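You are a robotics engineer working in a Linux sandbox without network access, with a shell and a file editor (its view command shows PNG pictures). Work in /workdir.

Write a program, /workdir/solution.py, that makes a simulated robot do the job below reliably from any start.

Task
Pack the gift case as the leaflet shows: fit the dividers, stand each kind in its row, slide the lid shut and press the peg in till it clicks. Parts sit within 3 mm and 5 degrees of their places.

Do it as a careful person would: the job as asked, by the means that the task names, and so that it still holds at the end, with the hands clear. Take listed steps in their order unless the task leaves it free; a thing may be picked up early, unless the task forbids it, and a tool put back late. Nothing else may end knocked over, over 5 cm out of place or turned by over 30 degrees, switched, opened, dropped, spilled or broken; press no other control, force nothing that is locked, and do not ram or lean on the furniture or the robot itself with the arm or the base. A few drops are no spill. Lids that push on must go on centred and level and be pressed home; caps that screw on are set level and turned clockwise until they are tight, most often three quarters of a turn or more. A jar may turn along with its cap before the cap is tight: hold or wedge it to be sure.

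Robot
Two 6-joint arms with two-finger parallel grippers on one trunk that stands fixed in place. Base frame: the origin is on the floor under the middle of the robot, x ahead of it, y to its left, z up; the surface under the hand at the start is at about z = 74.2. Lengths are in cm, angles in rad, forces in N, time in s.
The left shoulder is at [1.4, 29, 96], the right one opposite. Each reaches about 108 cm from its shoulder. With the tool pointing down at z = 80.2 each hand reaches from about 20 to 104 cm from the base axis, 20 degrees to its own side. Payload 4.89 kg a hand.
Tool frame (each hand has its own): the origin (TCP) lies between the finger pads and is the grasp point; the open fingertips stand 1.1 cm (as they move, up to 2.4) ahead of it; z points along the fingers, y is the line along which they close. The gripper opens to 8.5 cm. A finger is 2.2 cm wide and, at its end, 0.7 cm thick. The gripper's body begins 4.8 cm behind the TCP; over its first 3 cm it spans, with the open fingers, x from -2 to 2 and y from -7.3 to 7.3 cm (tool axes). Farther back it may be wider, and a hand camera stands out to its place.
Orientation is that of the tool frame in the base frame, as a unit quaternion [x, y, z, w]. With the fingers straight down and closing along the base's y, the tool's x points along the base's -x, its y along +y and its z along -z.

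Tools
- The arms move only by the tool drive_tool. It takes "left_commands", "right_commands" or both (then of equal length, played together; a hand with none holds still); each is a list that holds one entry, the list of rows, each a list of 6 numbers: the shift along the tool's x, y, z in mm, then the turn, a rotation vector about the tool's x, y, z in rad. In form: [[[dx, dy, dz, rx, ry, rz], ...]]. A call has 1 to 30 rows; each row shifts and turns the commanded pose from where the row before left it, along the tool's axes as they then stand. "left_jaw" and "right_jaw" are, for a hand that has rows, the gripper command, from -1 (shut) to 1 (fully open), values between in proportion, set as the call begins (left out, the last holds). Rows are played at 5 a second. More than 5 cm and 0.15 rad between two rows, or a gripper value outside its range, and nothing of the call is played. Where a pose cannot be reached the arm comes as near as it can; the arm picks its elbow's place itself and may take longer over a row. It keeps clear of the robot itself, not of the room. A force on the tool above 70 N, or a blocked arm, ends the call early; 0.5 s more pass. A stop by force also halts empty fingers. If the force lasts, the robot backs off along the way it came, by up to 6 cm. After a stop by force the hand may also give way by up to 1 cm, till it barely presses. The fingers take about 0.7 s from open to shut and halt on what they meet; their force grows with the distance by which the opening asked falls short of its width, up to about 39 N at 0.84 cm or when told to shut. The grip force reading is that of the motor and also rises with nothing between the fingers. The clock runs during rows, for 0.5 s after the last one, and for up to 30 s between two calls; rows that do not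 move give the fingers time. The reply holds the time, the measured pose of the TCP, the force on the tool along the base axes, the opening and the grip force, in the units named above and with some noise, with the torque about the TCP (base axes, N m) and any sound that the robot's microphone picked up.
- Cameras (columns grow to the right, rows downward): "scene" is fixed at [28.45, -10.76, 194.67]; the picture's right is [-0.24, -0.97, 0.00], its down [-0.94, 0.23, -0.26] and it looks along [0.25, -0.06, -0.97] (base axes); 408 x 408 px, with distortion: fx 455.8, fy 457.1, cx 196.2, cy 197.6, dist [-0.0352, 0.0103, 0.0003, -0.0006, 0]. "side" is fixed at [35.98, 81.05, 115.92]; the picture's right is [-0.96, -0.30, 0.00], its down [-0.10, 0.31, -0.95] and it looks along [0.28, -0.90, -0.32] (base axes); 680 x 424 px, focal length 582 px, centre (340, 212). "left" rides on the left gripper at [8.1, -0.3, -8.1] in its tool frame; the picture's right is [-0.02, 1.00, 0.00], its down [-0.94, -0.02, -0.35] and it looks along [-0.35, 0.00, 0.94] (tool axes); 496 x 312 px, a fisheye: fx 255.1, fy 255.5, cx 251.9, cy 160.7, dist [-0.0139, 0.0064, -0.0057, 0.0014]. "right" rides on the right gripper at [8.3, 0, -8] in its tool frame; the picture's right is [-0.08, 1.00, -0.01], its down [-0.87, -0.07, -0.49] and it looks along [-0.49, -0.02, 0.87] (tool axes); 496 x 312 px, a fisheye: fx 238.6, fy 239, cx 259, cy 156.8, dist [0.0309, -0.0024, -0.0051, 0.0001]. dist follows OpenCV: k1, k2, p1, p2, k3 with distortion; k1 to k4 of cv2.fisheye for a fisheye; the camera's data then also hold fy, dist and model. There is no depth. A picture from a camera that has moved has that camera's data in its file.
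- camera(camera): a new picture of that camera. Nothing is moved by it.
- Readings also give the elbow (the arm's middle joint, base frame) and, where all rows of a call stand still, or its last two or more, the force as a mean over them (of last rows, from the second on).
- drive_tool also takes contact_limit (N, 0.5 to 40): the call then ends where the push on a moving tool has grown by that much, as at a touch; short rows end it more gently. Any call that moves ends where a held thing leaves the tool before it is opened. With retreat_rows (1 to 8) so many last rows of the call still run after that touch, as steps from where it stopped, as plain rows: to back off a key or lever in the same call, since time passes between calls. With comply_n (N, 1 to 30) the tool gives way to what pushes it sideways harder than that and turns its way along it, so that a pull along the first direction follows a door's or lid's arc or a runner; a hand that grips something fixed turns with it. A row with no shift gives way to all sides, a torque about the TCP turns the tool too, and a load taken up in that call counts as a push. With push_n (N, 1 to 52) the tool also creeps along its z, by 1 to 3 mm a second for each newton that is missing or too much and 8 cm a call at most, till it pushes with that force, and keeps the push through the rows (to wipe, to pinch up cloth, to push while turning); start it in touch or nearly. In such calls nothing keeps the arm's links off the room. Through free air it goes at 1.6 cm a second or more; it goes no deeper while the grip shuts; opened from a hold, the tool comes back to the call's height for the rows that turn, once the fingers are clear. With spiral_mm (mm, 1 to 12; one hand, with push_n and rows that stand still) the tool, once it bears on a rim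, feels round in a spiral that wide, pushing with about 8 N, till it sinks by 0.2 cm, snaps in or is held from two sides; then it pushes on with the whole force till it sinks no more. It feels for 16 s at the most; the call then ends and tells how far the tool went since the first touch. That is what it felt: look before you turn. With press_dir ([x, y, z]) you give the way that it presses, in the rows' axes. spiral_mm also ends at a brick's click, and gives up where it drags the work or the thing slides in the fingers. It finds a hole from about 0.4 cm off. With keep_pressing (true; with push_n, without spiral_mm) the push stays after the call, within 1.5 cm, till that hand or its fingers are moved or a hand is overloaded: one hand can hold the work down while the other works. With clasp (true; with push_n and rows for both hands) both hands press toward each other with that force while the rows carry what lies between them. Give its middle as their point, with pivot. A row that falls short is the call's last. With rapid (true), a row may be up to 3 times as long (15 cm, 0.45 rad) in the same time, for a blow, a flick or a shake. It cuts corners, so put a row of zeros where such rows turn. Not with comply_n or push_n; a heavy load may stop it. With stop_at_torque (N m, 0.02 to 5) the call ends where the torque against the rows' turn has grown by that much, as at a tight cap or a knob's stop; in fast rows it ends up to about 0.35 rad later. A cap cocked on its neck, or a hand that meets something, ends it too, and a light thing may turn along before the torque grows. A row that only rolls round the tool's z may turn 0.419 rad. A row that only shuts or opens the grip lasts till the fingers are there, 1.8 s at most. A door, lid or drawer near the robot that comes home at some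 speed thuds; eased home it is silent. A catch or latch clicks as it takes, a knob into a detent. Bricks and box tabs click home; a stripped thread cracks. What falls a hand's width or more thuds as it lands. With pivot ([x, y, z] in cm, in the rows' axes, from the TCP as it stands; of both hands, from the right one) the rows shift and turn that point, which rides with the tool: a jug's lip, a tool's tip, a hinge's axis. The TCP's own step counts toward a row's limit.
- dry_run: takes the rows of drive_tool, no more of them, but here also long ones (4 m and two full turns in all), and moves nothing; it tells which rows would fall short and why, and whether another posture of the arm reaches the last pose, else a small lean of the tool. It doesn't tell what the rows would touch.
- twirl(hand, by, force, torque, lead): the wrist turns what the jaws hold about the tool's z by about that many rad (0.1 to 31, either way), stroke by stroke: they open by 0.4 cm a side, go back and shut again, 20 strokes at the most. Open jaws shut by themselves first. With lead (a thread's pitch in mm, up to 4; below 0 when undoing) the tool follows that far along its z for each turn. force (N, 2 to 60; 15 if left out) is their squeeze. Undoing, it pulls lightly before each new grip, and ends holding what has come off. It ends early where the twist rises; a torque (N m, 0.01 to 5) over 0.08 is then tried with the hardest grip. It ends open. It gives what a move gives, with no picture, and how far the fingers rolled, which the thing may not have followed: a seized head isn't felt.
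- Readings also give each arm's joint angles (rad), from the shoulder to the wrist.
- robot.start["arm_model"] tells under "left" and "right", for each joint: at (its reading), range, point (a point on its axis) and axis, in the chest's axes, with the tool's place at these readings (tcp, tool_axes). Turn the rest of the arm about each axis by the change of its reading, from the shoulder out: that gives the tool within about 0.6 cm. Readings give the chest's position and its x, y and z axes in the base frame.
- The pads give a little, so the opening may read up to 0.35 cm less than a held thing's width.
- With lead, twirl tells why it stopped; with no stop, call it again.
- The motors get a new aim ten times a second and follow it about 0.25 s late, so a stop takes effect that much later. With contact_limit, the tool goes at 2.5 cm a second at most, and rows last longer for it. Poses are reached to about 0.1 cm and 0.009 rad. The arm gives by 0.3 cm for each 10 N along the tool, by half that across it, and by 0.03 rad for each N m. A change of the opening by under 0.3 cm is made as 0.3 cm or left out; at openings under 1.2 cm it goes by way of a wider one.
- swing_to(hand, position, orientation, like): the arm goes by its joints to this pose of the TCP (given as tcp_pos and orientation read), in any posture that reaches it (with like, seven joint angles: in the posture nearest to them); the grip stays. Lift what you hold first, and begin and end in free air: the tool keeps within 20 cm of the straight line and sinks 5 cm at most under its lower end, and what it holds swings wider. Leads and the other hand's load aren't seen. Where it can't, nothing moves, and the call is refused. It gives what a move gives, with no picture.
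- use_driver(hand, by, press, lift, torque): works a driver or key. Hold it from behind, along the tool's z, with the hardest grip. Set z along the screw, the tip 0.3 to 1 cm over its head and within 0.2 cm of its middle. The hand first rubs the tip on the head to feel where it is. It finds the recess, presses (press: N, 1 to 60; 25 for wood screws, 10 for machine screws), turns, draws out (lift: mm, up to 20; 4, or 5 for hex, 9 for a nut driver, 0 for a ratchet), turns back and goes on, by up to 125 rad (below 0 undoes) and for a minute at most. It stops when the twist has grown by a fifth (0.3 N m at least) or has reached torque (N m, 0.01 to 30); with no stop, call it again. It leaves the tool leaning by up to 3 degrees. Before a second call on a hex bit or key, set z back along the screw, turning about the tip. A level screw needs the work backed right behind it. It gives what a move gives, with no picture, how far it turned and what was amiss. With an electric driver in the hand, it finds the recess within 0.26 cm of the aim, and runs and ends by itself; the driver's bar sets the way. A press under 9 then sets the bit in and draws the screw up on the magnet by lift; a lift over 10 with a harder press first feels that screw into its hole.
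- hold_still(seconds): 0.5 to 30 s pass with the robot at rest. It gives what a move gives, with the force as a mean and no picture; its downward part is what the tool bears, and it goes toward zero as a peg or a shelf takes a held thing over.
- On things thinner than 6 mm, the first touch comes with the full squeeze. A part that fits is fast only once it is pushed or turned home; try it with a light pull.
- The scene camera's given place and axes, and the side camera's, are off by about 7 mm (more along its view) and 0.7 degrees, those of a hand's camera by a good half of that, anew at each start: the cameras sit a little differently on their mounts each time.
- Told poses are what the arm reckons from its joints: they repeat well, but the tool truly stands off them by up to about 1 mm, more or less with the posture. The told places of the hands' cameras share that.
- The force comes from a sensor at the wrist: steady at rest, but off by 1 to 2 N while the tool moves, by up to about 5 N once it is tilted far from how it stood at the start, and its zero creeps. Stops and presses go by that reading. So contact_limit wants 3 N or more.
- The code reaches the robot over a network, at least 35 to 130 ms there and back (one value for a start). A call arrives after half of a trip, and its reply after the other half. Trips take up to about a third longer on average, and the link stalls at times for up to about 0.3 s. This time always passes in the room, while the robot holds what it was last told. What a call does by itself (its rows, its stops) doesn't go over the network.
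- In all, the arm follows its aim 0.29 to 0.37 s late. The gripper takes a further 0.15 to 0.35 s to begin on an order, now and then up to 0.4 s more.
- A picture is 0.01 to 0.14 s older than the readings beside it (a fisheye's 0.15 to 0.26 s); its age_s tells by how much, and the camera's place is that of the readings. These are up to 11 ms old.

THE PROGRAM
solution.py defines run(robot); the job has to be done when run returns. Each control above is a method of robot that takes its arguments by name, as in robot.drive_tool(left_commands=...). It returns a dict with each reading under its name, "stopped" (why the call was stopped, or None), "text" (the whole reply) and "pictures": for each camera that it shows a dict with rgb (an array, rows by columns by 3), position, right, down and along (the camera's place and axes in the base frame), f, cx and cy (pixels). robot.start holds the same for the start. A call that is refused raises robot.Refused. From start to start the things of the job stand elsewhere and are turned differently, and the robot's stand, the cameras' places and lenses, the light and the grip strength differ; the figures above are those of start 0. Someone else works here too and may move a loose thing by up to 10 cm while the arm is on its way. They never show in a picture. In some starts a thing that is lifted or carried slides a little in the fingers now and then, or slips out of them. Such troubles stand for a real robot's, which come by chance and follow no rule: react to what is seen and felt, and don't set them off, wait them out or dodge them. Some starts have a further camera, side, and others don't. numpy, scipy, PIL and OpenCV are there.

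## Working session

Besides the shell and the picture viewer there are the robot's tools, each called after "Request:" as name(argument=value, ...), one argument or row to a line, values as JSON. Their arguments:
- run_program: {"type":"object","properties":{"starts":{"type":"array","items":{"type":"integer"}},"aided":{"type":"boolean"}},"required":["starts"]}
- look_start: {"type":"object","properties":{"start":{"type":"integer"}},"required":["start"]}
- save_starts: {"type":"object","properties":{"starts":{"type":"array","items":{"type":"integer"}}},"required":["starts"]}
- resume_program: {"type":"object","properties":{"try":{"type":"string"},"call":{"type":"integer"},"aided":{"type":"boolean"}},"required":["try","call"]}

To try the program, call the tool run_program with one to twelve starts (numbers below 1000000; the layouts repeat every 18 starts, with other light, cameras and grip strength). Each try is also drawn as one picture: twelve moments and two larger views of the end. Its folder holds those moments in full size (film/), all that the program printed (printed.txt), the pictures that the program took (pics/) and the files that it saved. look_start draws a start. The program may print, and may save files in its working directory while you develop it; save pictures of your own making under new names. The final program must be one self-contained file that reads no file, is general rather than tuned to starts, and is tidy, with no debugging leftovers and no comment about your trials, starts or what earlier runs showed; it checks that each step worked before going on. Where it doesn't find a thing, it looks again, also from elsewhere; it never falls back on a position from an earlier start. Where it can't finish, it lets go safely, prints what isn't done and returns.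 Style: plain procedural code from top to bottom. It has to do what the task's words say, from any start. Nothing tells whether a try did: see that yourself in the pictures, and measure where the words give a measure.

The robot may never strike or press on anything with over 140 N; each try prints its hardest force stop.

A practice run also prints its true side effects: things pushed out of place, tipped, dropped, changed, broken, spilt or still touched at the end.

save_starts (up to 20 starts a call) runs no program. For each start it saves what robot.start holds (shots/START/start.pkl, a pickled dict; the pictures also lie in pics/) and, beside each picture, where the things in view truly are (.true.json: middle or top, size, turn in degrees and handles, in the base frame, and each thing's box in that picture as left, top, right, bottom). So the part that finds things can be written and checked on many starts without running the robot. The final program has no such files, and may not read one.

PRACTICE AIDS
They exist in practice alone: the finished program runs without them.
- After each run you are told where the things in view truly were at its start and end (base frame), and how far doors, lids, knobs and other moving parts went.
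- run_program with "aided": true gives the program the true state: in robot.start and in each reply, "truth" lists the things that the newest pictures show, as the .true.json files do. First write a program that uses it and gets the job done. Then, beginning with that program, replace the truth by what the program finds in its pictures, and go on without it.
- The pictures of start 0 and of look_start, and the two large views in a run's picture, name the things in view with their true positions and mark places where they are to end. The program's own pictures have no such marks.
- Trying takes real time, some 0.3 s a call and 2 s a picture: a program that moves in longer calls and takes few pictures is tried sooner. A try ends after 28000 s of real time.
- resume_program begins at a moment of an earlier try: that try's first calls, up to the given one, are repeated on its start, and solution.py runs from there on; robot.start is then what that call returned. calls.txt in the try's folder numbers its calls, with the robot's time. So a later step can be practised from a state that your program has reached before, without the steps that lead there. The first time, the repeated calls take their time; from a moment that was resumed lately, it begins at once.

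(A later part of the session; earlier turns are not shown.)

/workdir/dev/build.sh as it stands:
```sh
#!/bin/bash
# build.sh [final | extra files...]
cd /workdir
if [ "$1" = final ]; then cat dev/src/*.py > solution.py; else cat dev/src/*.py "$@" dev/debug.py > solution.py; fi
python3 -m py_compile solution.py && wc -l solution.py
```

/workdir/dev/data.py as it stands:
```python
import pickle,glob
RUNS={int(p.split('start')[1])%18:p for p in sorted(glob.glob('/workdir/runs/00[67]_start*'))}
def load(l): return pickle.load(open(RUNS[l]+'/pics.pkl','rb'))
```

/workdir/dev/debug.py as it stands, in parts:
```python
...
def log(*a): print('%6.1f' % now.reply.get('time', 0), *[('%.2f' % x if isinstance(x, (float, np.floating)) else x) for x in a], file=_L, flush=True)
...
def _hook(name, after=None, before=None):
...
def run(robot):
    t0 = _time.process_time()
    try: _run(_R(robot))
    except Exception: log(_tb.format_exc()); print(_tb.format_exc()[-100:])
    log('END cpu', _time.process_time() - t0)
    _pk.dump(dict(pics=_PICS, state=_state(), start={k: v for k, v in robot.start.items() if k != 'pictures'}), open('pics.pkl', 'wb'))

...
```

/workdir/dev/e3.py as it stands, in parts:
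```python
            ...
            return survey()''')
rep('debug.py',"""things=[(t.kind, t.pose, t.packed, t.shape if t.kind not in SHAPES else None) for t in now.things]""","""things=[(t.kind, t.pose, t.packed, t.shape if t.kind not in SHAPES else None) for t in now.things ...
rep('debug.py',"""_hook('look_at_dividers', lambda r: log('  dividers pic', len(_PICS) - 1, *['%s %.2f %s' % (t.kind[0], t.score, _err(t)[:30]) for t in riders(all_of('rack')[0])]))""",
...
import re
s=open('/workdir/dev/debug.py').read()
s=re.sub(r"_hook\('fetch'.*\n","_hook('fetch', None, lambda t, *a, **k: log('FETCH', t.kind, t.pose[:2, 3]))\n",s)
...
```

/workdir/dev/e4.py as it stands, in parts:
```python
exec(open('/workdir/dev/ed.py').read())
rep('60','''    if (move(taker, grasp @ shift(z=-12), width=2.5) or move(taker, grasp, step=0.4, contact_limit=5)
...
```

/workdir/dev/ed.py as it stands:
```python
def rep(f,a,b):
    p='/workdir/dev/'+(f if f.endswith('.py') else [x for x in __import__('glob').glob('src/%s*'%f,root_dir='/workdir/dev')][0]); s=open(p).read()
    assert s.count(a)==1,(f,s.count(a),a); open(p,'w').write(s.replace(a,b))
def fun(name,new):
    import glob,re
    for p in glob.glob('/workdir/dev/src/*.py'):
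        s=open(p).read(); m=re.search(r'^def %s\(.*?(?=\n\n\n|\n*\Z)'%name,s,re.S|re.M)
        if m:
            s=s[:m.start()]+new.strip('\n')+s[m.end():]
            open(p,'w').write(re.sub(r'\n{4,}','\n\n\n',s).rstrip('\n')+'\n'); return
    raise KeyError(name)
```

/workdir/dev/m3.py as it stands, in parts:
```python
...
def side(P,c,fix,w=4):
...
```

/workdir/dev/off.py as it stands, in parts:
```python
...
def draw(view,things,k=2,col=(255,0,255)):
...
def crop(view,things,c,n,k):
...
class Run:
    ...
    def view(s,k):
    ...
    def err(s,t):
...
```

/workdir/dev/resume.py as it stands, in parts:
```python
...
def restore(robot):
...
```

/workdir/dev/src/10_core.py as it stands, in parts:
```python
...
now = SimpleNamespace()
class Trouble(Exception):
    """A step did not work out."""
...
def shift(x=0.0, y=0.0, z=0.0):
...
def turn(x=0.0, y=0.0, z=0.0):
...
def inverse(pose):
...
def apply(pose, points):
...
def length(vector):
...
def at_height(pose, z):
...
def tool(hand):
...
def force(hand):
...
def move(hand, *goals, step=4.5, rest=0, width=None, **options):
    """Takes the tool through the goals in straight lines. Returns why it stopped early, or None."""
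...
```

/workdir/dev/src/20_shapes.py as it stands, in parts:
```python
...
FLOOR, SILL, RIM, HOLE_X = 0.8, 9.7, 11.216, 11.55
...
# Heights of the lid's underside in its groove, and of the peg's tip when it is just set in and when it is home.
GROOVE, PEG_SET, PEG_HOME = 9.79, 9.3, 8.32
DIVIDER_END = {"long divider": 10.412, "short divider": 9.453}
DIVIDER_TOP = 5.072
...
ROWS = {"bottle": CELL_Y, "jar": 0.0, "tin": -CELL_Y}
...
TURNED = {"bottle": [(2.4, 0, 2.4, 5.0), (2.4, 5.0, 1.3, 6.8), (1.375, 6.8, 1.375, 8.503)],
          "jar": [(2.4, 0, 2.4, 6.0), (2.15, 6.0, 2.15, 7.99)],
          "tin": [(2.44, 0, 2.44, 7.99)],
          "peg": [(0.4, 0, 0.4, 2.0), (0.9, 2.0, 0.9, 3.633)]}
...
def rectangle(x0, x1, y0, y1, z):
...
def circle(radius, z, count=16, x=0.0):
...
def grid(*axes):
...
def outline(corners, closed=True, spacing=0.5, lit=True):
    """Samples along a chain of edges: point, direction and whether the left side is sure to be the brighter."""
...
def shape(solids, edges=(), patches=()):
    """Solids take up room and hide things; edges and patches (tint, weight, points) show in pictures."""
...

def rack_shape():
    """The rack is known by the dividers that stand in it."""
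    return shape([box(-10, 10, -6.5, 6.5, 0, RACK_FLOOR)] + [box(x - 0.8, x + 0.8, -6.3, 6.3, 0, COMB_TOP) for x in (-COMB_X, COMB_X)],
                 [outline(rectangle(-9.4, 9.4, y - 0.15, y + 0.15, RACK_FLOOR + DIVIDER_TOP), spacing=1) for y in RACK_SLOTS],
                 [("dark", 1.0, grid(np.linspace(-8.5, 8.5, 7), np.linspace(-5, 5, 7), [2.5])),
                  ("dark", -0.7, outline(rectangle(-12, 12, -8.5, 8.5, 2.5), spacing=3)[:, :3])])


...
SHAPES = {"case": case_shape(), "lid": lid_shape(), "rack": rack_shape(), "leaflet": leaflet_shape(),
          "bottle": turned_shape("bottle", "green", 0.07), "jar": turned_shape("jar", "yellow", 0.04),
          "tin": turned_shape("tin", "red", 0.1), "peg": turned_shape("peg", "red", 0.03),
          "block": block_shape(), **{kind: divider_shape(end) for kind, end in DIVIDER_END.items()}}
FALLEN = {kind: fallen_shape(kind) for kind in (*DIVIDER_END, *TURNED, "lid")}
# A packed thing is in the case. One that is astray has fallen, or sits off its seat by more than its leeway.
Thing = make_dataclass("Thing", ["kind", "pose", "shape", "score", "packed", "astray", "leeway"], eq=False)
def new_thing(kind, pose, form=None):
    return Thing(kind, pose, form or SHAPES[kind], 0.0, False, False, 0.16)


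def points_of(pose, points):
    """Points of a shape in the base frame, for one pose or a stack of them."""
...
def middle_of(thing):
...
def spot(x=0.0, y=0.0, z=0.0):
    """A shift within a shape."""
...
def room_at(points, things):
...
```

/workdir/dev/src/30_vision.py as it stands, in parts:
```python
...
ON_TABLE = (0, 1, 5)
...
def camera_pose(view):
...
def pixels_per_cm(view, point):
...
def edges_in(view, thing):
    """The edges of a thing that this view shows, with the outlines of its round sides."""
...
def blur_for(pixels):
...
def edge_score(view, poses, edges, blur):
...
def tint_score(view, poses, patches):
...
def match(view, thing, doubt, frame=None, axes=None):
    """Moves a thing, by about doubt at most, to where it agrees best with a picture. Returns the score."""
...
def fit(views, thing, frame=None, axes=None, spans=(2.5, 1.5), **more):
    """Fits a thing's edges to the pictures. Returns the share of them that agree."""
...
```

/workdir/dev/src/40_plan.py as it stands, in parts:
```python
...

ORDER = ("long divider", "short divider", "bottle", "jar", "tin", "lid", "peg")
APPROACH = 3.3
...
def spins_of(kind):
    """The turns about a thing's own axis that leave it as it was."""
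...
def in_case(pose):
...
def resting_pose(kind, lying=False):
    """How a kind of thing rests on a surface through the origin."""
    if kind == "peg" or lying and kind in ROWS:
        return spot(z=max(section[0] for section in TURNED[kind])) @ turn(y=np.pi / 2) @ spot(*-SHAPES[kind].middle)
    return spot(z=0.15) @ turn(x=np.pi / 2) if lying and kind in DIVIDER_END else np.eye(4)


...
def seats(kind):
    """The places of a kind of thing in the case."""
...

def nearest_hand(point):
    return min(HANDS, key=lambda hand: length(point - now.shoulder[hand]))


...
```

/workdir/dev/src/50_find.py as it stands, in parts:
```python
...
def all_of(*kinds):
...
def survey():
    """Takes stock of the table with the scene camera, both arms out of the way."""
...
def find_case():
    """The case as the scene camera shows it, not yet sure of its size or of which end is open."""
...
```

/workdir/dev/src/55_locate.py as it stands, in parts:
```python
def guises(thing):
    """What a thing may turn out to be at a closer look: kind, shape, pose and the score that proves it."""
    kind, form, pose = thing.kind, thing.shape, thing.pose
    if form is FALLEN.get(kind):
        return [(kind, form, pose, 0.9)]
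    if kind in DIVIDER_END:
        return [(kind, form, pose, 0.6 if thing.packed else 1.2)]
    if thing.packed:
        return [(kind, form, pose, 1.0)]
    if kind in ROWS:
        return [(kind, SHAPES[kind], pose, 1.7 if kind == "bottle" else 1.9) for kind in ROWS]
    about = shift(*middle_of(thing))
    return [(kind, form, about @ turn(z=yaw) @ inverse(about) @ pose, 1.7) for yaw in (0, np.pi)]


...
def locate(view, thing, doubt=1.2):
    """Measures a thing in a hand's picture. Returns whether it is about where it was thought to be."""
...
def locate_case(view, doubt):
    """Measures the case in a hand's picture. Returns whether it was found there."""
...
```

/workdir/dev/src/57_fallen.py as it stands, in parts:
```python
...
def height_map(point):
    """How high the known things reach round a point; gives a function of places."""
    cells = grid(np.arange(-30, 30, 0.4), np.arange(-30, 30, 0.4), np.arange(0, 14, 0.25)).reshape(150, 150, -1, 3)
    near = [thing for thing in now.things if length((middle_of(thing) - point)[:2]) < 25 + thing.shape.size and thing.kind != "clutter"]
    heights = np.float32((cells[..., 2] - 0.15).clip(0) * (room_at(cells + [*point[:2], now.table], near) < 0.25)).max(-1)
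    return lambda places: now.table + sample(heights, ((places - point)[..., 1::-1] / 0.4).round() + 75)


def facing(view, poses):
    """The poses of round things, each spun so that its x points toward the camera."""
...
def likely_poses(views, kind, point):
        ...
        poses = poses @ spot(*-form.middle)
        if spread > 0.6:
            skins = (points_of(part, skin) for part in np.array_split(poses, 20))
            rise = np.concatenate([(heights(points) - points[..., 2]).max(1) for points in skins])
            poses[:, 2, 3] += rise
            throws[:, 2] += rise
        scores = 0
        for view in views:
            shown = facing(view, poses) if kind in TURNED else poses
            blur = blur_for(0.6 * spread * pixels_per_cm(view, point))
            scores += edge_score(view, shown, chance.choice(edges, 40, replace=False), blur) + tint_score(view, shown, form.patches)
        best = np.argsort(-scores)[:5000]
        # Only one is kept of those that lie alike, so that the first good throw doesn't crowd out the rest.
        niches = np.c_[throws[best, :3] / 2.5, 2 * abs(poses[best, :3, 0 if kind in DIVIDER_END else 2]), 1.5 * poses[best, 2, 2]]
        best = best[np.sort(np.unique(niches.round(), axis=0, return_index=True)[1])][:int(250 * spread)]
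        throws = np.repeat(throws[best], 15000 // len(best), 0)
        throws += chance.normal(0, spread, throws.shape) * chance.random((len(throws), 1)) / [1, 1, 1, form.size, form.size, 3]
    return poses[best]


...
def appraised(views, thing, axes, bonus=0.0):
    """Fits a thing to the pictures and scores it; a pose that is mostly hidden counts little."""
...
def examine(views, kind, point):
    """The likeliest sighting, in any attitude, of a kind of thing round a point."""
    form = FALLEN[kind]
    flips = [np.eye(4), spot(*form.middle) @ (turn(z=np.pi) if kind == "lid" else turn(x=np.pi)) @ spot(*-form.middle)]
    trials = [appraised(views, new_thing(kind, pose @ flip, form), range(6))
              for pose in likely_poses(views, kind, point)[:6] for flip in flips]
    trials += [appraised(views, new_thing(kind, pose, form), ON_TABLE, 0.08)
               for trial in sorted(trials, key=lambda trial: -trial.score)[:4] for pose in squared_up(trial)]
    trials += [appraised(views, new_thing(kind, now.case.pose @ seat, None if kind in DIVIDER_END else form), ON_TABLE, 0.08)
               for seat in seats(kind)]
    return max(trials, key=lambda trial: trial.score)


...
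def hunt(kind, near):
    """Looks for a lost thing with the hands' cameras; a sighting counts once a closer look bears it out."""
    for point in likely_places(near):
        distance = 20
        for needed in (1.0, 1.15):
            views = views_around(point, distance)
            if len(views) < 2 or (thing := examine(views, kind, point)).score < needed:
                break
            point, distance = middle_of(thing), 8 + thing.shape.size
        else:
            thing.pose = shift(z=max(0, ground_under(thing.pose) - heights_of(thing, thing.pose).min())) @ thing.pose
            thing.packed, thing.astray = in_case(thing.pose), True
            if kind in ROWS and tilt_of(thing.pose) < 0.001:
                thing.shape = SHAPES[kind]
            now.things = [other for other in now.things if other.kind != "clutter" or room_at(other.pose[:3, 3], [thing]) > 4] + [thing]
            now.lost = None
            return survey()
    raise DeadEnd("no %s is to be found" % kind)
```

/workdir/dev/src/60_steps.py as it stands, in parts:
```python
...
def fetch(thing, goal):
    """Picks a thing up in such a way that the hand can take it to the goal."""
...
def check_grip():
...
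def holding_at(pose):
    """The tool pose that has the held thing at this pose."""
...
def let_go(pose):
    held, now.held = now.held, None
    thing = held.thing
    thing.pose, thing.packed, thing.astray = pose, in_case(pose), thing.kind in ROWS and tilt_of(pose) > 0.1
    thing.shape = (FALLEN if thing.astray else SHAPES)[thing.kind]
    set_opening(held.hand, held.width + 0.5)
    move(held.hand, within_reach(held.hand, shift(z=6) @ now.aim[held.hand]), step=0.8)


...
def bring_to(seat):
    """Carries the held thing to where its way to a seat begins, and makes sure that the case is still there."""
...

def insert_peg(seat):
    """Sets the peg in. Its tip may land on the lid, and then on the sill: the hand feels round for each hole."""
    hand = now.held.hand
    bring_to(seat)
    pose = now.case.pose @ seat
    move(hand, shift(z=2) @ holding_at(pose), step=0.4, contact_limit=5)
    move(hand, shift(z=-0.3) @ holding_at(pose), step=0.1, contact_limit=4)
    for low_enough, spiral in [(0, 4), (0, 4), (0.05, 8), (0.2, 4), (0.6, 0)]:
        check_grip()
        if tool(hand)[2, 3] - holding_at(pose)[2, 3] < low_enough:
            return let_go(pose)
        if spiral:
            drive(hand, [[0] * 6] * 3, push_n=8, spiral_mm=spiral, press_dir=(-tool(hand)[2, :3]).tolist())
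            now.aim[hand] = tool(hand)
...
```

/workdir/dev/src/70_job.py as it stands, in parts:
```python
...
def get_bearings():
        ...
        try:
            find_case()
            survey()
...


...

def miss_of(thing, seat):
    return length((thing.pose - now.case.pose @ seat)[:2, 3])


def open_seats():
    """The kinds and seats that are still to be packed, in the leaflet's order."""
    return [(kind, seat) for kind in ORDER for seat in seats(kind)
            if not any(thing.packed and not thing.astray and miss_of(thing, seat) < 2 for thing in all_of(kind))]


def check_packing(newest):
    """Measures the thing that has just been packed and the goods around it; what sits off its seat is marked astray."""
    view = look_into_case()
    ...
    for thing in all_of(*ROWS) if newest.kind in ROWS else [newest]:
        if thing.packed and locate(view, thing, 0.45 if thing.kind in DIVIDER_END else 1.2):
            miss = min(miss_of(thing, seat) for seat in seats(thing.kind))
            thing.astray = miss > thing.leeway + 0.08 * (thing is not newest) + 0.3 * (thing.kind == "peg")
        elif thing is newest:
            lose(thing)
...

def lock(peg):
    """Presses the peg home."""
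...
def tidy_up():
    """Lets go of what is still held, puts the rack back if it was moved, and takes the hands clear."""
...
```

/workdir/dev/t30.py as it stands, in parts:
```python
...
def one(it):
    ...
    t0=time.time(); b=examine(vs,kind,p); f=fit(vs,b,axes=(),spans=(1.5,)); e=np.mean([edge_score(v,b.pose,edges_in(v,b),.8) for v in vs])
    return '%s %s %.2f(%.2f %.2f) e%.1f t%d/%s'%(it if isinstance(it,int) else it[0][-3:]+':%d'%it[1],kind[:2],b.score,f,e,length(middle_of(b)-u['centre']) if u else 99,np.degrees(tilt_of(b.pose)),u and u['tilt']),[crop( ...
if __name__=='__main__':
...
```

```bash
cd /workdir; sed -n 12,80p dev/off.py; for s in 288 290 292 293 296 297 299 302 303; do echo == $s; grep -A5 "gripped peg" runs/021_start$s/log.txt | grep -B1 -A3 brought | head -5 | cut -c1-130; done
```

```text
def V(P):
    now.robot.P=P; now.reply=P['last']; return take(P['cam'])
def draw(view,things,k=2,col=(255,0,255)):
    im=cv2.resize(view.rgb[...,::-1].astype(np.uint8),None,fx=k,fy=k,interpolation=cv2.INTER_CUBIC)
    for t in things:
        e=edges_in(view,t)[:,:3] if len(t.shape.edges) else t.shape.points
        for u in (project(view,points_of(t.pose,e))+.5)*k-.5:
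            if 0<=u[0]<im.shape[1]-1 and 0<=u[1]<im.shape[0]-1: im[int(round(u[1])),int(round(u[0]))]=col
    return im
def crop(view,things,c,n,k):
    u=(project(view,np.array(c,float))+.5)*k
    return cv2.getRectSubPix(draw(view,things,k),(n*k,n*k),(int(u[0])-.5,int(u[1])-.5))
def tru(d,kind): return [t for t in d['truth'] if kind in t['name'].replace('sliding','')]
SC=[1.0485,1.0095,1.0005,1.0427,0.9416,0.9399,0.9926,1.0127,0.926,0.9738,0.9429,0.9843,0.9998,1.0611,0.9939,1.0178,1.07,0.9639]
import pickle
from PIL import Image
class Run:
        s.path=path if path.startswith('/') else '/workdir/runs/'+path
        s.d=pickle.load(open(s.path+'/pics.pkl','rb')); s.files=sorted((f for f in glob.glob(s.path+'/pics/*.png') if int(os.path.basename(f).split('_')[0])>0),key=lambda f:int(os.path.basename(f).split('_')[0])); s.pics=s.d['pics']
        assert len(s.files)==len(s.pics),(len(s.files),len(s.pics))
    def view(s,k):
        P=dict(s.pics[k]); P['rgb']=np.array(Image.open(s.files[k]).convert('RGB')); setup(s.d); st=P['state']
        for key in ('scale','table','table_edges','table_colour'): setattr(now,key,st[key])
        if 'balance' in st: now.balance=dict(st['balance'])
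        else:
            k0=[p['cam'] for p in s.pics].index(P['cam']); V(dict(s.pics[k0],rgb=np.array(Image.open(s.files[k0]).convert('RGB'))))
        now.camera_fix=dict(st['camera_fix']); now.bias=st.get('bias',now.bias); now.wall=st.get('wall',now.wall)
        for kind,pose,packed,form in st['things']:
            now.things.append(new_thing(kind,pose,form)); now.things[-1].packed=packed
        for t,(a,f) in zip(now.things,st.get('flags',[])): t.astray=a; t.shape=FALLEN[t.kind] if f else t.shape
        now.case=(all_of('case') or [None])[0]; v=V(P); s.truth=P['truth']; now.aim={h:tool(h) for h in HANDS}
        if st['held']:
            h,kind,pose=st['held'][:3]; t=now.things[st['held'][3]] if len(st['held'])>3 else loose(kind)[0]
            t.pose=tool(h)@pose; now.held=SimpleNamespace(hand=h,thing=t,pose=pose,taken=pose)
        return v
    def err(s,t):
        c=points_of(t.pose,t.shape.middle+[.312*(t.kind=='case'),0,0])[0]
        T=[u for u in s.truth or [] if t.kind in u['name'].replace('sliding','')]
        return min((c-u['centre'] for u in T),key=length,default=np.full(3,np.nan))
== 288
1044.5  gripped peg right cost 2.59 w 1.88 1.85 slack 2.40 hold [-1.47  0.    4.11] [ 0.52 -0.   -0.85]
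1053.5   brought pic 87 err [-0.1  -0.08 -0.07] tilt 0.0/2
1055.2    touch [ 1.2 -0.4 -0.5] [ 55.7  -19.64  88.46]
1059.9    STOP stopped in row 3 (right hand): it sank and bears again, or is held from two sides; the com [-0.2 -0.4  1.1] [ 55.65
1071.5   case right pic 88 0.93 err [-0.15 -0.07 -0.09] yaw -0.2 tilt 0.0/0
== 290
1056.6  gripped peg right cost 3.03 w 1.80 1.76 slack 2.40 hold [-1.96  0.    3.54] [ 0.85 -0.   -0.52]
1066.6   brought pic 87 err [-0.03  0.02 -0.01] tilt 0.2/2
1068.3    touch [ 0.4  2.2 -2.8] [ 75.   -20.1   86.14]
1100.5   case right pic 88 0.98 err [-0.04 -0.06 -0.  ] yaw -0.4 tilt 0.0/0
1100.5   locate peg right pic 88 True 1.53 err [-0.17  0.33  0.31] tilt 0.0/1
== 292
 893.8  gripped peg right cost 3.66 w 1.69 1.64 slack 2.40 hold [-1.77  0.    3.73] [ 0.64 -0.   -0.76]
 902.5   brought pic 81 err [ 0.02 -0.11  0.08] tilt 0.4/2
 904.1    touch [-1.  -2.2 -1.6] [74.05 -2.44 87.2 ]
 908.5    STOP stopped in row 3 (right hand): it sank and bears again, or is held from two sides; the com [-1.4 -1.9 -1.7] [73.99 
 920.4   case right pic 82 0.98 err [ 0.06 -0.    0.  ] yaw -0.4 tilt 0.0/0
== 293
1173.6  gripped peg right cost 2.81 w 1.69 1.68 slack 1.40 hold [-1.57  0.    3.85] [ 0.52 -0.   -0.85]
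1182.6   brought pic 102 err [ 0.11 -0.07 -0.05] tilt 0.2/2
1184.3    touch [-0.3  1.4  0. ] [ 66.15 -12.86  88.17]
1188.4    STOP stopped in row 3 (right hand): the force on the tool passed its limit at 186 N (the readin [-1.2  1.8  0.4] [ 66.32
1199.5 !! TROUBLE the peg has slipped out of the fingers (pic 102)
== 296
 972.0  gripped peg right cost 3.08 w 1.67 1.65 slack 2.40 hold [-1.78  0.    3.69] [ 0.64 -0.   -0.76]
 981.8   brought pic 83 err [-0.    0.14  0.  ] tilt 0.1/2
 983.5    touch [ 0.8 -0.9 -0.3] [ 65.18 -11.25  86.22]
 988.0    STOP stopped in row 3 (right hand): it sank and bears again, or is held from two sides; the com [ 0.3 -1.1 -0.9] [ 65.17
 999.5   case right pic 84 0.89 err [-0.03  0.08 -0.03] yaw 0.4 tilt 0.0/0
== 297
1139.6  gripped peg right cost 3.60 w 1.75 1.72 slack 2.40 hold [-1.98  0.    3.45] [ 0.85 -0.   -0.52]
1150.3   brought pic 88 err [-0.03  0.05 -0.14] tilt 0.3/2
1152.0    touch [-0.5  1.3  0.8] [86.55 -3.58 87.38]
1156.8    STOP stopped in row 3 (right hand): it sank and bears again, or is held from two sides; the com [-4.3 -1.   1.4] [86.48 
1172.1   case right pic 89 0.98 err [ 0.01  0.04 -0.07] yaw 0.5 tilt 0.0/0
== 299
1009.0  gripped peg right cost 3.17 w 1.77 1.75 slack 2.40 hold [-1.53  0.    3.96] [ 0.52 -0.   -0.85]
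1020.9   brought pic 87 err [-0.05 -0.01 -0.11] tilt 0.2/2
1022.5    touch [ 2.2 -1.  -1.1] [ 71.25 -11.38  87.63]
1069.5   case right pic 88 0.94 err [-0.06 -0.03 -0.06] yaw 0.1 tilt 0.0/0
1069.5   locate peg right pic 88 True 1.03 err [-0.28  0.73 -0.24] tilt 0.0/35
== 302
1011.9  gripped peg right cost 3.11 w 1.79 1.76 slack 2.40 hold [-1.52  0.    3.99] [ 0.52 -0.   -0.85]
1024.0   brought pic 85 err [0.05 0.03 0.03] tilt 0.3/2
1025.8    touch [ 0.3  0.2 -0.4] [60.81 -6.32 86.78]
1058.8   case right pic 86 0.98 err [ 0.08 -0.12 -0.01] yaw 0.3 tilt 0.0/0
1058.8   locate peg right pic 86 True 1.41 err [ 0.   -0.08  0.47] tilt 0.0/1
== 303
1181.3  gripped peg right cost 2.85 w 1.83 1.80 slack 2.40 hold [-1.5   0.    4.04] [ 0.52 -0.   -0.85]
1189.8   brought pic 95 err [ 0.08 -0.03 -0.03] tilt 0.1/3
1191.3    touch [-1.5 -1.   0.3] [ 80.27 -21.44  87.68]
1196.1    STOP stopped in row 3 (right hand): it sank and bears again, or is held from two sides; the com [-1.7 -0.6  0. ] [ 80.21
1211.0   case right pic 96 0.96 err [-0.    0.02 -0.01] yaw -0.4 tilt 0.0/0
```

```bash
cd /workdir; cat > /tmp/a.py <<'E'
exec(open('/workdir/dev/off.py').read())
ims=[]
for s,k in [(288,87),(290,87),(292,81),(297,88),(299,87),(303,95)]:
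    R=Run('021_start%d'%s); v=R.view(k); t=now.held.thing
    ims.append(draw(v,[t,*all_of('lid')],1)); print(s, camera_pose(v)[:3,3]-t.pose[:3,3])
cv2.imwrite('v/a.png',np.vstack([np.hstack(ims[:3]),np.hstack(ims[3:])]))
E
python3 /tmp/a.py
```

```text
288 [-10.97   6.34   6.66]
290 [ 1.66 -3.83 14.87]
292 [  0.19 -13.3    4.76]
297 [ 0.27 -5.01 13.84]
299 [  2.29 -12.93   6.09]
303 [-10.77   7.55   7.46]
```

View /workdir/v/a.png

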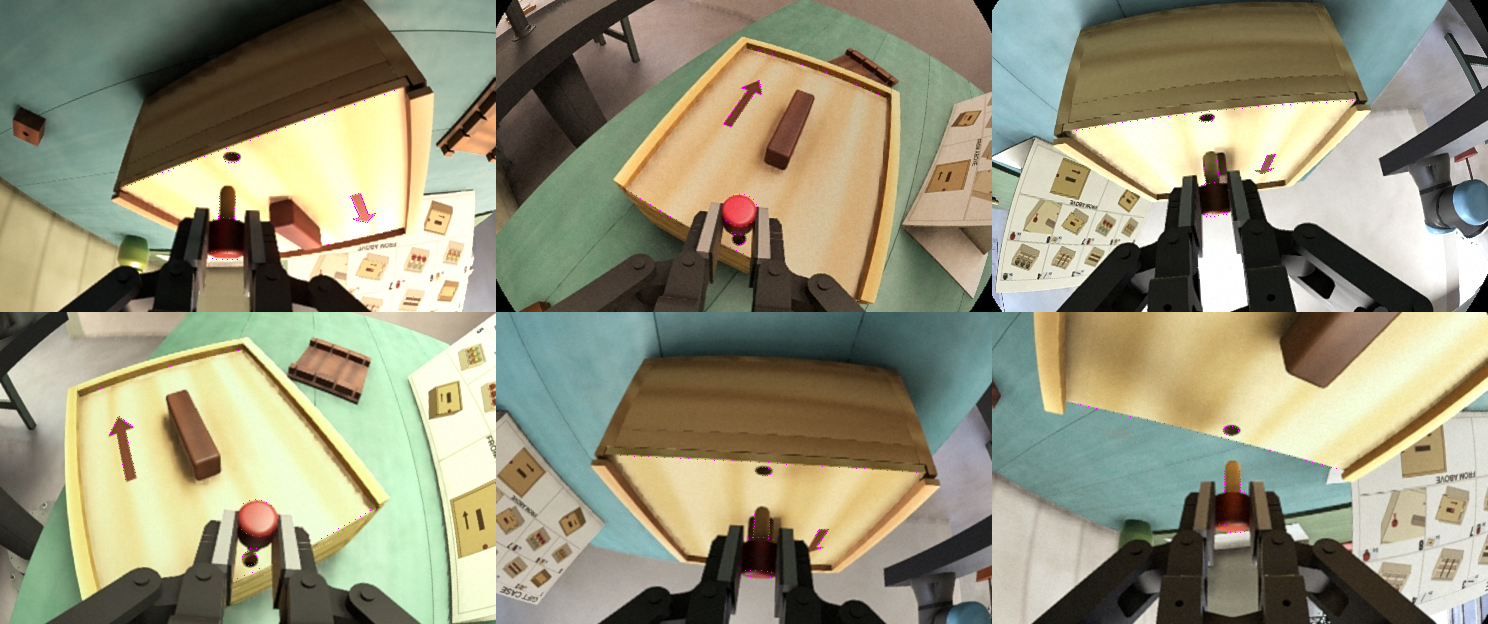

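```bash
cd /workdir; cat > /tmp/a.py <<'E'
exec(open('/workdir/dev/off.py').read())
import re
ims=[]
for s,k in [(288,87),(290,87),(292,81),(293,102),(296,83),(297,88),(299,87),(302,85),(303,95)]:
    R=Run('021_start%d'%s); v=R.view(k); t=now.held.thing; h=now.held.hand
    L=open(R.path+'/log.txt').read().split('brought pic %d '%k)[1].split('\n')[1:3]
    c=[u for u in R.truth if 'case' in u['name']][0]; l=[u for u in R.truth if 'lid' in u['name']][0]
    out=[]
    for line in L:
        m=re.findall(r'\[([^\]]*)\]',line)
        if 'touch' in line or 'STOP' in line:
            p=np.array(m[-1].split(),float)-now.bias[h]; tip=t.pose[:3,3]+p-tool(h)[:3,3]
            out.append(apply(inverse(now.case.pose),tip)/now.scale-[HOLE_X,0,0])
    print(s,*out,'lid',(np.array(l['centre'])-c['centre'])@now.case.pose[:3,:3]/now.scale+[.312-.95,0,0],'toolz',(inverse(now.case.pose)@tool(h))[:3,2])
    if s in (288,299,303,302): ims.append(crop(v,[],t.pose[:3,3]+[0,0,-.7],70,5))
cv2.imwrite('v/a.png',np.hstack(ims))
E
python3 /tmp/a.py
```

```text
288 [-0.07 -0.01  9.56] [-0.03 -0.01  8.9 ] lid [-0.07 -0.06  5.54] toolz [-0.43  0.3  -0.85]
290 [-0.03  0.03  9.43] lid [-0.04  0.1   5.5 ] toolz [-0.8  -0.29 -0.52]
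292 [-0.06  0.04  9.79] [-0.02 -0.03  9.03] lid [-0.09  0.18  5.53] toolz [-0.64  0.01 -0.77]
293 [-0.03 -0.02 10.12] [-0.23  0.29  8.53] lid [-0.1  -0.06  5.54] toolz [-0.53 -0.   -0.85]
296 [-0.15 -0.    9.68] [-0.09 -0.    9.01] lid [-0.09 -0.03  5.51] toolz [-0.65 -0.   -0.76]
297 [-0.04  0.01  9.58] [ 0.04 -0.15  8.95] lid [-0.04 -0.07  5.45] toolz [-0.74  0.43 -0.52]
299 [ 0.05 -0.    9.61] lid [-0.02 -0.01  5.49] toolz [-0.52  0.   -0.85]
302 [-0.05  0.01  9.48] lid [-0.03  0.1   5.53] toolz [-0.53 -0.   -0.85]
303 [-0.    0.02  9.58] [ 0.04 -0.08  8.96] lid [-0.07  0.01  5.5 ] toolz [ 0.47  0.22 -0.85]
```

View /workdir/v/a.png

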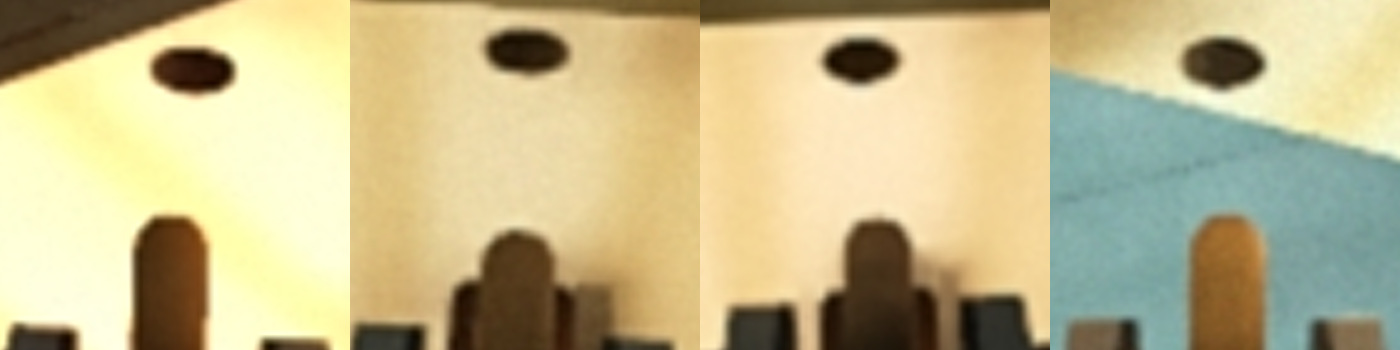

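```bash
cd /workdir; cat > /tmp/e.py <<'E'
exec(open('/workdir/dev/ed.py').read())
fun('insert_peg','''
def ease_down(hand, goal):
    """Goes down in small steps with a light push, giving way to the side. Returns how far above the goal it ends."""
    move(hand, at_height(now.aim[hand], goal[2, 3] + 2), shift(z=2) @ goal, step=0.3, rest=3, contact_limit=6)
    idle = force(hand)
    move(hand, goal, step=0.08, contact_limit=3)
    for _ in range(14):
        if tool(hand)[2, 3] < goal[2, 3] - 0.15:
            break
        x, y, z = force(hand) - idle
        move(hand, shift(*np.clip([0.025 * x, 0.025 * y, 0.03 * (z - 6)], [-0.05, -0.05, -0.12], 0.05)) @ now.aim[hand], rest=3)
    return tool(hand)[2, 3] - goal[2, 3]


def insert_peg(seat):
    """Sets the peg in; if its tip lands beside the hole, it is lifted and tried a little aside."""
    bring_to(seat)
    pose = now.case.pose @ seat
    for aside in [(0, 0, 0), *circle(0.25, 0, 6), *circle(0.5, 0, 10)]:
        height = ease_down(now.held.hand, holding_at(pose @ shift(*aside)))
        check_grip()
        if height < 0.3:
            return let_go(pose)
    raise Trouble("the peg does not find the hole")
''')
rep('40','''        return spot(z=max(section[0] for section in TURNED[kind])) @ turn(y=np.pi / 2) @ spot(*-SHAPES[kind].middle)''',
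'''        return spot(z=max(TURNED[kind])[0]) @ turn(y=np.pi / 2 + PEG_TAPER * (kind == "peg")) @ spot(*-SHAPES[kind].middle)''')
rep('20','''DIVIDER_END =''','''PEG_TAPER = 0.035
DIVIDER_END =''')
E
python3 /tmp/e.py; cat dev/resume.py; cat > /tmp/a.py <<'E'
exec(open('/workdir/dev/off.py').read())
import resource
mem=lambda: resource.getrusage(0).ru_maxrss//1024
R=Run('021_start300'); print(mem())
v=R.view(0); _t=take; take=lambda c:v; park=lambda *a:None
find_case(); print('find_case',mem()); survey(); print('survey',mem()); take=_t
ims=[]
for run,ks in (('021_start300',[22,28,30]),('021_start294',[22,27,29])):
  R=Run(run)
  for k in ks:
    v=R.view(k); now.things=[t for t in now.things if not t.packed]
    for seat in seats('long divider'):
        t=new_thing('long divider',now.case.pose@seat); e=edges_in(v,t); print(run,k,len(e),'%.2f %.2f'%(edge_score(v,t.pose,e,0.8),fit([v],t)),end=' | ')
    print(); ims.append(crop(v,[],middle_of(now.case),220,2))
cv2.imwrite('v/a.png',np.vstack([np.hstack(ims[:3]),np.hstack(ims[3:])]))
vs=[R.view(k) for k in range(27,32)]; examine(vs,'long divider',middle_of(now.case)); print('examine',mem())
E
python3 /tmp/a.py
```

```text
# usage: resume.py RUN PIC -> writes dev/x_state.py (defines restore(robot)); prints the call number
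exec(open('/workdir/dev/off.py').read())
import base64,zlib
R=Run(sys.argv[1]); k=int(sys.argv[2]); st=dict(R.pics[k]['state']); st['start']={a:R.d['start'][a] for a in ('arm_model','chest position')}
open('/workdir/dev/x_state.py','w').write('''
def restore(robot):
    import base64, zlib, pickle
    st = pickle.loads(zlib.decompress(base64.b64decode(%r)))
    robot.start.update(st['start']); begin(robot)
    for key in ('scale', 'table', 'table_edges', 'table_colour', 'camera_fix', 'bias', 'balance', 'wall'): setattr(now, key, st.get(key, getattr(now, key, None)))
    for kind, pose, packed, form in st['things']:
        now.things.append(new_thing(kind, pose, form)); now.things[-1].packed = packed
    now.case = all_of('case')[0]; now.aim = {h: tool(h) for h in HANDS}
'''%base64.b64encode(zlib.compress(pickle.dumps(st))))
print('call',[int(l.split()[0]) for l in open(R.path+'/calls.txt') if 'camera' in l][k]-1)
99
find_case 146
survey 208
021_start300 22 116 0.28 0.57 | 021_start300 22 113 -0.01 0.24 | 
021_start300 28 106 0.34 0.49 | 021_start300 28 106 -0.02 0.12 | 
021_start300 30 116 0.26 0.50 | 021_start300 30 110 0.09 0.19 | 
021_start294 22 108 0.42 0.73 | 021_start294 22 108 0.05 0.11 | 
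021_start294 27 94 0.46 0.65 | 021_start294 27 93 0.11 0.12 | 
021_start294 29 107 0.36 0.52 | 021_start294 29 107 0.13 0.26 | 
examine 657
```

View /workdir/v/a.png

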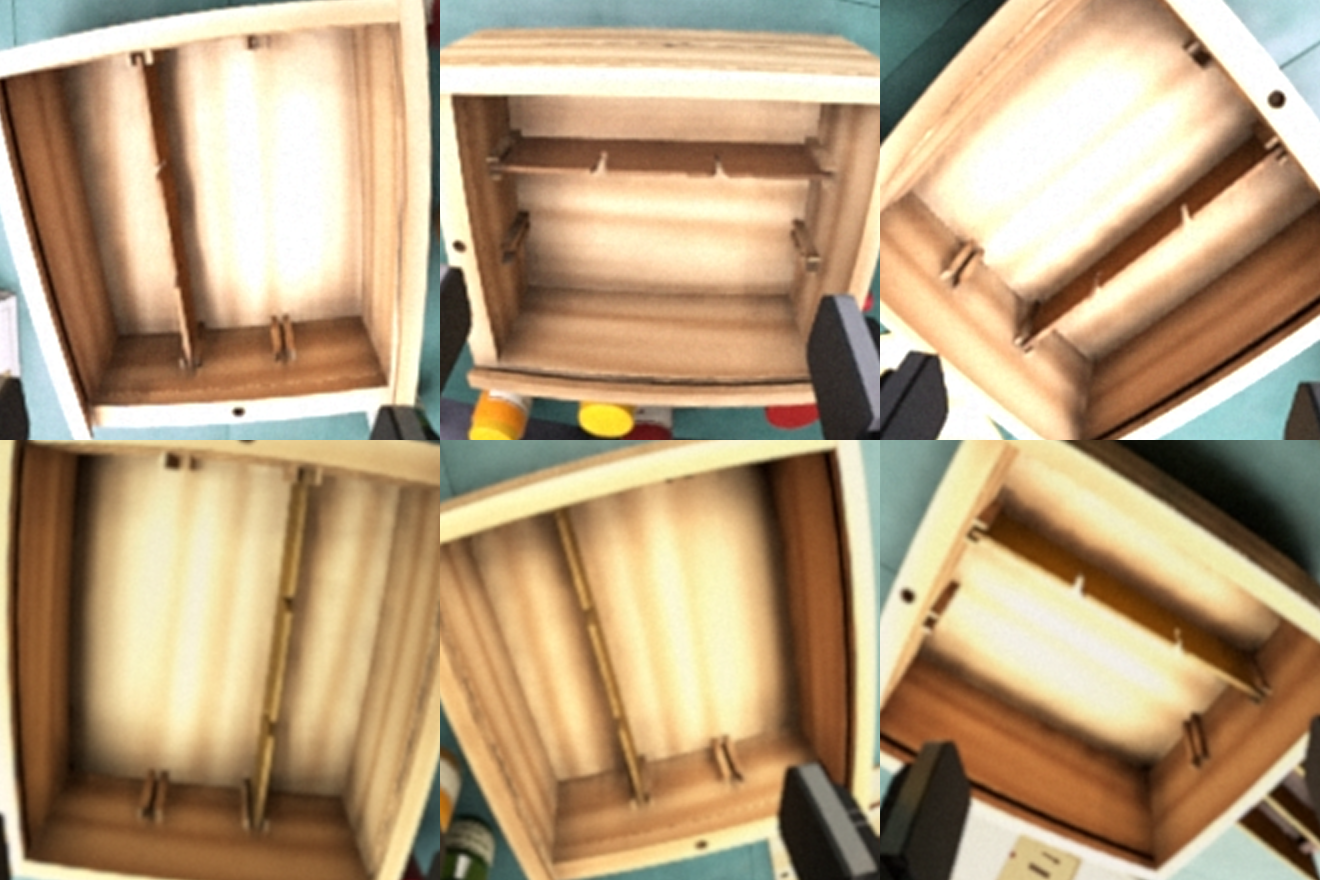

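```bash
cd /workdir; cat > dev/t31.py <<'E'
# seated divider scores over recorded overhead views
exec(open('/workdir/dev/off.py').read())
import re
def var(kind,n):
    end=DIVIDER_END[kind]-1; S=SHAPES[kind].solids
    top=[outline([(-end,y,DIVIDER_TOP),(end,y,DIVIDER_TOP)],False,0.5,False) for y in (-.15,.15)]
    bot=[outline([(-end,y,0.05),(end,y,0.05)],False,0.5,False) for y in (-.15,.15)]
    return [SHAPES[kind],shape(S,top),shape(S,top+bot)][n]
res={}
for run in sorted(glob.glob('runs/018_*')+glob.glob('runs/021_*')+glob.glob('runs/019_*')+glob.glob('runs/015_*')):
    try: R=Run('/workdir/'+run)
    except Exception as e: continue
    ks=[int(k) for k in re.findall(r'case \w+ pic (\d+)',open(run+'/log.txt').read())][:5]
    for k in ks:
        v=R.view(k); locate_case(v,0.3); now.things=[t for t in now.things if not t.packed]; now.held=None
        T=[u for u in R.truth if length((np.array(u['centre'])-middle_of(now.case))[:2])<11 and 'case' not in u['name']]
        if any('divider' not in u['name'] for u in T): continue
        S=[(kind,now.case.pose@s) for kind in DIVIDER_END for s in seats(kind)]
        there=[any(length(np.array(u['centre'])-points_of(p,[0,0,2.536])[0])<.5 for u in T) for _,p in S]
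        if sum(there)<len(T): continue
        for i,(kind,p) in enumerate(S):
            if not (i==sum(there)-1 or i==sum(there)): continue
            base=now.things; now.things=base+[new_thing(*S[j]) for j in range(4) if there[j] and j!=i]
            row=[]
            for n in range(3):
                t=new_thing(kind,p,var(kind,n)); t.packed=True
                row.append(match(v,t,0.25,t.pose,(1,5))+fit([v],t,t.pose,(1,5),spans=(1.5,))); row.append(length((t.pose-p)[:2,3]))
            res.setdefault((kind,there[i]),[]).append(row); now.things=base
for k,r in res.items():
    r=np.array(r); print(k,len(r),'\n min',r.min(0),'\n med',np.median(r,0),'\n max',r.max(0))
E
python3 dev/t31.py
```

```text
('long divider', False) 71 
 min [0.09 0.   0.08 0.   0.04 0.01] 
 med [0.27 0.24 0.18 0.25 0.16 0.3 ] 
 max [0.52 1.01 0.43 0.9  0.41 0.9 ]
('long divider', True) 82 
 min [0.7  0.   1.01 0.   0.9  0.  ] 
 med [1.01 0.03 1.25 0.14 1.4  0.05] 
 max [1.37 0.08 1.67 0.33 1.67 0.35]
('short divider', False) 67 
 min [-0.12  0.01 -0.28  0.02 -0.28  0.01] 
 med [ 0.03  0.15 -0.15  0.19 -0.19  0.2 ] 
 max [0.29 0.4  0.31 0.39 0.18 0.41]
('short divider', True) 57 
 min [1.14 0.   1.16 0.   1.01 0.  ] 
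 med [1.41 0.03 1.6  0.05 1.58 0.03] 
 max [1.67 0.13 1.8  0.35 1.79 0.27]
```

```bash
cd /workdir; python3 - <<'E'
s=open('dev/t31.py').read()
s=s.replace("return [SHAPES[kind],shape(S,top),shape(S,top+bot)][n]","lit=outline(rectangle(-end,end,-.15,.15,DIVIDER_TOP)); return [shape(S,[lit]+bot),shape(S,[lit]+top+bot),shape(S,top+bot)][n]")
s=s.replace("row.append(match(v,t,0.25,t.pose,(1,5))+fit([v],t,t.pose,(1,5),spans=(1.5,)))","row.append(match(v,t,0.25 if n<2 else 0.1,t.pose,(1,5))+fit([v],t,t.pose,(1,5) if n<2 else ()))")
open('/tmp/a.py','w').write(s)
E
python3 /tmp/a.py
```

```text
('long divider', False) 71 
 min [0.02 0.   0.04 0.   0.03 0.  ] 
 med [0.15 0.25 0.15 0.27 0.11 0.1 ] 
 max [0.36 1.85 0.35 0.97 0.24 0.1 ]
('long divider', True) 82 
 min [0.75 0.   1.   0.   0.6  0.  ] 
 med [1.25 0.03 1.31 0.03 1.31 0.1 ] 
 max [1.63 0.3  1.64 0.09 1.67 0.1 ]
('short divider', False) 67 
 min [-0.16  0.01 -0.22  0.   -0.31  0.  ] 
 med [-0.07  0.18 -0.11  0.19 -0.21  0.1 ] 
 max [0.13 0.94 0.23 0.65 0.08 0.1 ]
('short divider', True) 57 
 min [1.14 0.   1.28 0.   0.83 0.  ] 
 med [1.53 0.03 1.62 0.03 1.59 0.03] 
 max [1.76 0.13 1.81 0.13 1.8  0.1 ]
```

```bash
cd /workdir; cat > /tmp/e.py <<'E'
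exec(open('/workdir/dev/ed.py').read())
rep('20','''def rack_shape():''','''def seated_shape(kind):
    """In the case a divider's ends are hidden, and the floor may be brighter than its top."""
    end = DIVIDER_END[kind] - 1
    sides = [outline([(-end, y, z), (end, y, z)], False, lit=False) for y, z in grid([-0.15, 0.15], [0.05, DIVIDER_TOP])]
    return shape(SHAPES[kind].solids, [outline(rectangle(-end, end, -0.15, 0.15, DIVIDER_TOP)), *sides])


def rack_shape():''')
rep('20','''# A packed thing is''','''SEATED = {**SHAPES, **{kind: seated_shape(kind) for kind in DIVIDER_END}}
# A packed thing is''')
rep('20','9.79, 9.3, 8.32','9.79, 9.05, 8.32')
rep('55','0.6 if thing.packed else 1.2','0.65 if thing.packed else 1.2')
rep('60','thing.shape = (FALLEN if thing.astray else SHAPES)[thing.kind]','thing.shape = (FALLEN if thing.astray else SEATED if thing.packed else SHAPES)[thing.kind]')
rep('60','if tool(hand)[2, 3] < goal[2, 3] - 0.15:','if tool(hand)[2, 3] < goal[2, 3] + 0.1:')
rep('60','''        if height < 0.3:
            return let_go(pose)''','''        if height < 0.55:
            return let_go(pose)''')
rep('60','goal[2, 3] + 2), shift(z=2) @ goal','goal[2, 3] + 2.2), shift(z=2.2) @ goal')
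rep('70','''def miss_of(thing, seat):
    return length((thing.pose - now.case.pose @ seat)[:2, 3])


''','')
rep('40','''def nearest_hand(''','''def miss_of(thing, seat):
    """How far, on average, the points of a thing are from where they would be on a seat; heights count less."""
    points = thing.shape.points * ([0, 0, 1] if thing.kind in TURNED else 1)
    misses = points_of(thing.pose, points) - points_of(now.case.pose @ seat @ spins_of(thing.kind), points)
    return length(misses * [1, 1, 0.3]).mean(1).min()


def sits_off(thing, grace=0.0):
    return min(miss_of(thing, seat) for seat in seats(thing.kind)) > thing.leeway + grace


def nearest_hand(''')
rep('20','''    return Thing(kind, pose, form or SHAPES[kind], 0.0, False, False, 0.16)''','''    return Thing(kind, pose, form or SHAPES[kind], 0.0, False, False, 0.16 if kind in ROWS else 0.36 if kind == "peg" else 0.22)''')
rep('70','''        if thing.packed and locate(view, thing, 0.45 if thing.kind in DIVIDER_END else 1.2):
            miss = min(miss_of(thing, seat) for seat in seats(thing.kind))
            thing.astray = miss > thing.leeway + 0.08 * (thing is not newest) + 0.3 * (thing.kind == "peg")
''','''        if thing.packed and locate(view, thing, 0.25 if thing.kind in DIVIDER_END else 1.2):
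            thing.astray = sits_off(thing, 0.08 * (thing is not newest))
''')
rep('57','''    trials += [appraised(views, new_thing(kind, now.case.pose @ seat, None if kind in DIVIDER_END else form), ON_TABLE, 0.08)
               for seat in seats(kind)]
''','''    form, axes, bonus = (SEATED[kind], (), 0.3) if kind in DIVIDER_END else (form, ON_TABLE, 0.08)
    trials += [appraised(views, new_thing(kind, now.case.pose @ seat, form), axes, bonus) for seat in seats(kind)]
''')
rep('57','in_case(thing.pose), True','in_case(thing.pose), sits_off(thing)')
rep('57','''    heights = np.float32((cells[..., 2] - 0.15).clip(0) * (room_at(cells + [*point[:2], now.table], near) < 0.25)).max(-1)
''','''    heights = np.float32([(row[..., 2] - 0.15).clip(0) * (room_at(row + [*point[:2], now.table], near) < 0.25) for row in cells]).max(-1)
''')
rep('57','''            shown = facing(view, poses) if kind in TURNED else poses
            blur = blur_for(0.6 * spread * pixels_per_cm(view, point))
            scores += edge_score(view, shown, chance.choice(edges, 40, replace=False), blur) + tint_score(view, shown, form.patches)
''','''            parts = np.array_split(facing(view, poses) if kind in TURNED else poses, 20)
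            probes, blur = chance.choice(edges, 40, replace=False), blur_for(0.6 * spread * pixels_per_cm(view, point))
            scores += np.concatenate([edge_score(view, part, probes, blur) + tint_score(view, part, form.patches) for part in parts])
''')
rep('debug.py',"log('END cpu', _time.process_time() - t0)","log('END cpu', _time.process_time() - t0, 'MB', __import__('resource').getrusage(0).ru_maxrss // 1024)")
open('/workdir/dev/debug.py','a').write("_hook('ease_down', lambda r, h, g: log('  eased', r, (tool(h) - g)[:2, 3]))\n")
E
python3 /tmp/e.py; cat dev/t30.py; cat > /tmp/a.py <<'E'
exec(open('/workdir/dev/off.py').read())
import resource
for run,k in (('021_start294',27),('021_start294',32),('021_start294',37),('021_start300',28),('021_start300',33),('020_start270',166)):
    R=Run(run); vs=[R.view(j) for j in range(k,k+5)]; t0=time.time(); t=examine(vs,'long divider',middle_of(now.case)); print(run,k,t.score,R.err(t),sits_off(t),min(miss_of(t,s) for s in seats(t.kind)),resource.getrusage(0).ru_maxrss//1024,time.time()-t0)
E
python3 /tmp/a.py
```

```text
# evaluates examine on a list of items: int = old case, 'run:pic' = exam
exec(open('/workdir/dev/t29.py').read().split("if __name__=='__main__':\n    ims")[0])
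from multiprocessing import Pool
def one(it):
    if isinstance(it,int):
        name,kind,vs,u=load_case(it); p=np.r_[u['centre'][:2]+np.random.default_rng(it).normal(0,3,2),now.table+5]
    else: kind,p,vs,u=load_exam(*it)
    t0=time.time(); b=examine(vs,kind,p); f=fit(vs,b,axes=(),spans=(1.5,)); e=np.mean([edge_score(v,b.pose,edges_in(v,b),.8) for v in vs])
    return '%s %s %.2f(%.2f %.2f) e%.1f t%d/%s'%(it if isinstance(it,int) else it[0][-3:]+':%d'%it[1],kind[:2],b.score,f,e,length(middle_of(b)-u['centre']) if u else 99,np.degrees(tilt_of(b.pose)),u and u['tilt']),[crop(v,[b],middle_of(b),200,1) for v in vs[1:4:2]]
if __name__=='__main__':
    r=Pool(2).map(one,eval(sys.argv[1]),1); print(' | '.join(x[0] for x in r)); mont([i for x in r for i in x[1]],'v/a.png',8,1)
021_start294 27 1.5625040329133673 [ 0.01 -0.04 -0.04] False 0.0 306 11.678226232528687
021_start294 32 1.5566431126567823 [ 0.01 -0.04 -0.04] False 0.0 354 12.439090013504028
021_start294 37 1.4152437156867452 [ 0.01 -0.04 -0.04] False 0.0 354 12.657796621322632
021_start300 28 1.526639474533674 [ 0.04 -0.1  -0.02] False 0.0 364 13.186524152755737
021_start300 33 1.5406967176623583 [ 0.04 -0.1  -0.02] False 0.0 370 12.828715562820435
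020_start270 166 0.34393421228174964 [ -6.66 -34.18   0.19] False 0.0 372 12.129596471786499
```

```bash
cd /workdir; python3 dev/resume.py 021_start299 85; cat > dev/x7.py <<'E'

def run(robot):
    restore(robot); now.good_stand = now.case.pose
    seat = seats('peg')[0]; peg = all_of('peg')[0]
    fetch(peg, now.case.pose @ seat); bring_to(seat); hand = now.held.hand; pose = now.case.pose @ seat
    _d = drive
    def drv(h, rows, **o):
        r = _d(h, rows, **o); TR.append(np.r_[apply(inverse(pose), (tool(h) @ now.held.pose)[:3, 3]), force(h) @ pose[:3, :3]]); return r
    globals()['drive'] = drv
    for aside in [(0, 0), (.1, 0), (-.1, 0), (0, .1), (0, -.1), (.2, 0), (-.2, 0), (0, .2), (0, -.2), (.3, 0), (-.3, 0), (0, .3), (0, -.3), (0, 0)]:
        TR = []; h = ease_down(hand, holding_at(pose @ shift(*aside))); T = np.array(TR); T[:, 3:] -= T[0, 3:]
        log('ASIDE', aside, h, len(T), '\n', T[1:].round(2))
        check_grip()
    let_go(pose); check_packing(peg); now.clicks = 0; lock(peg); tidy_up()
E
dev/build.sh dev/x_state.py dev/x7.py
```

```text
call 524
2132 solution.py
```

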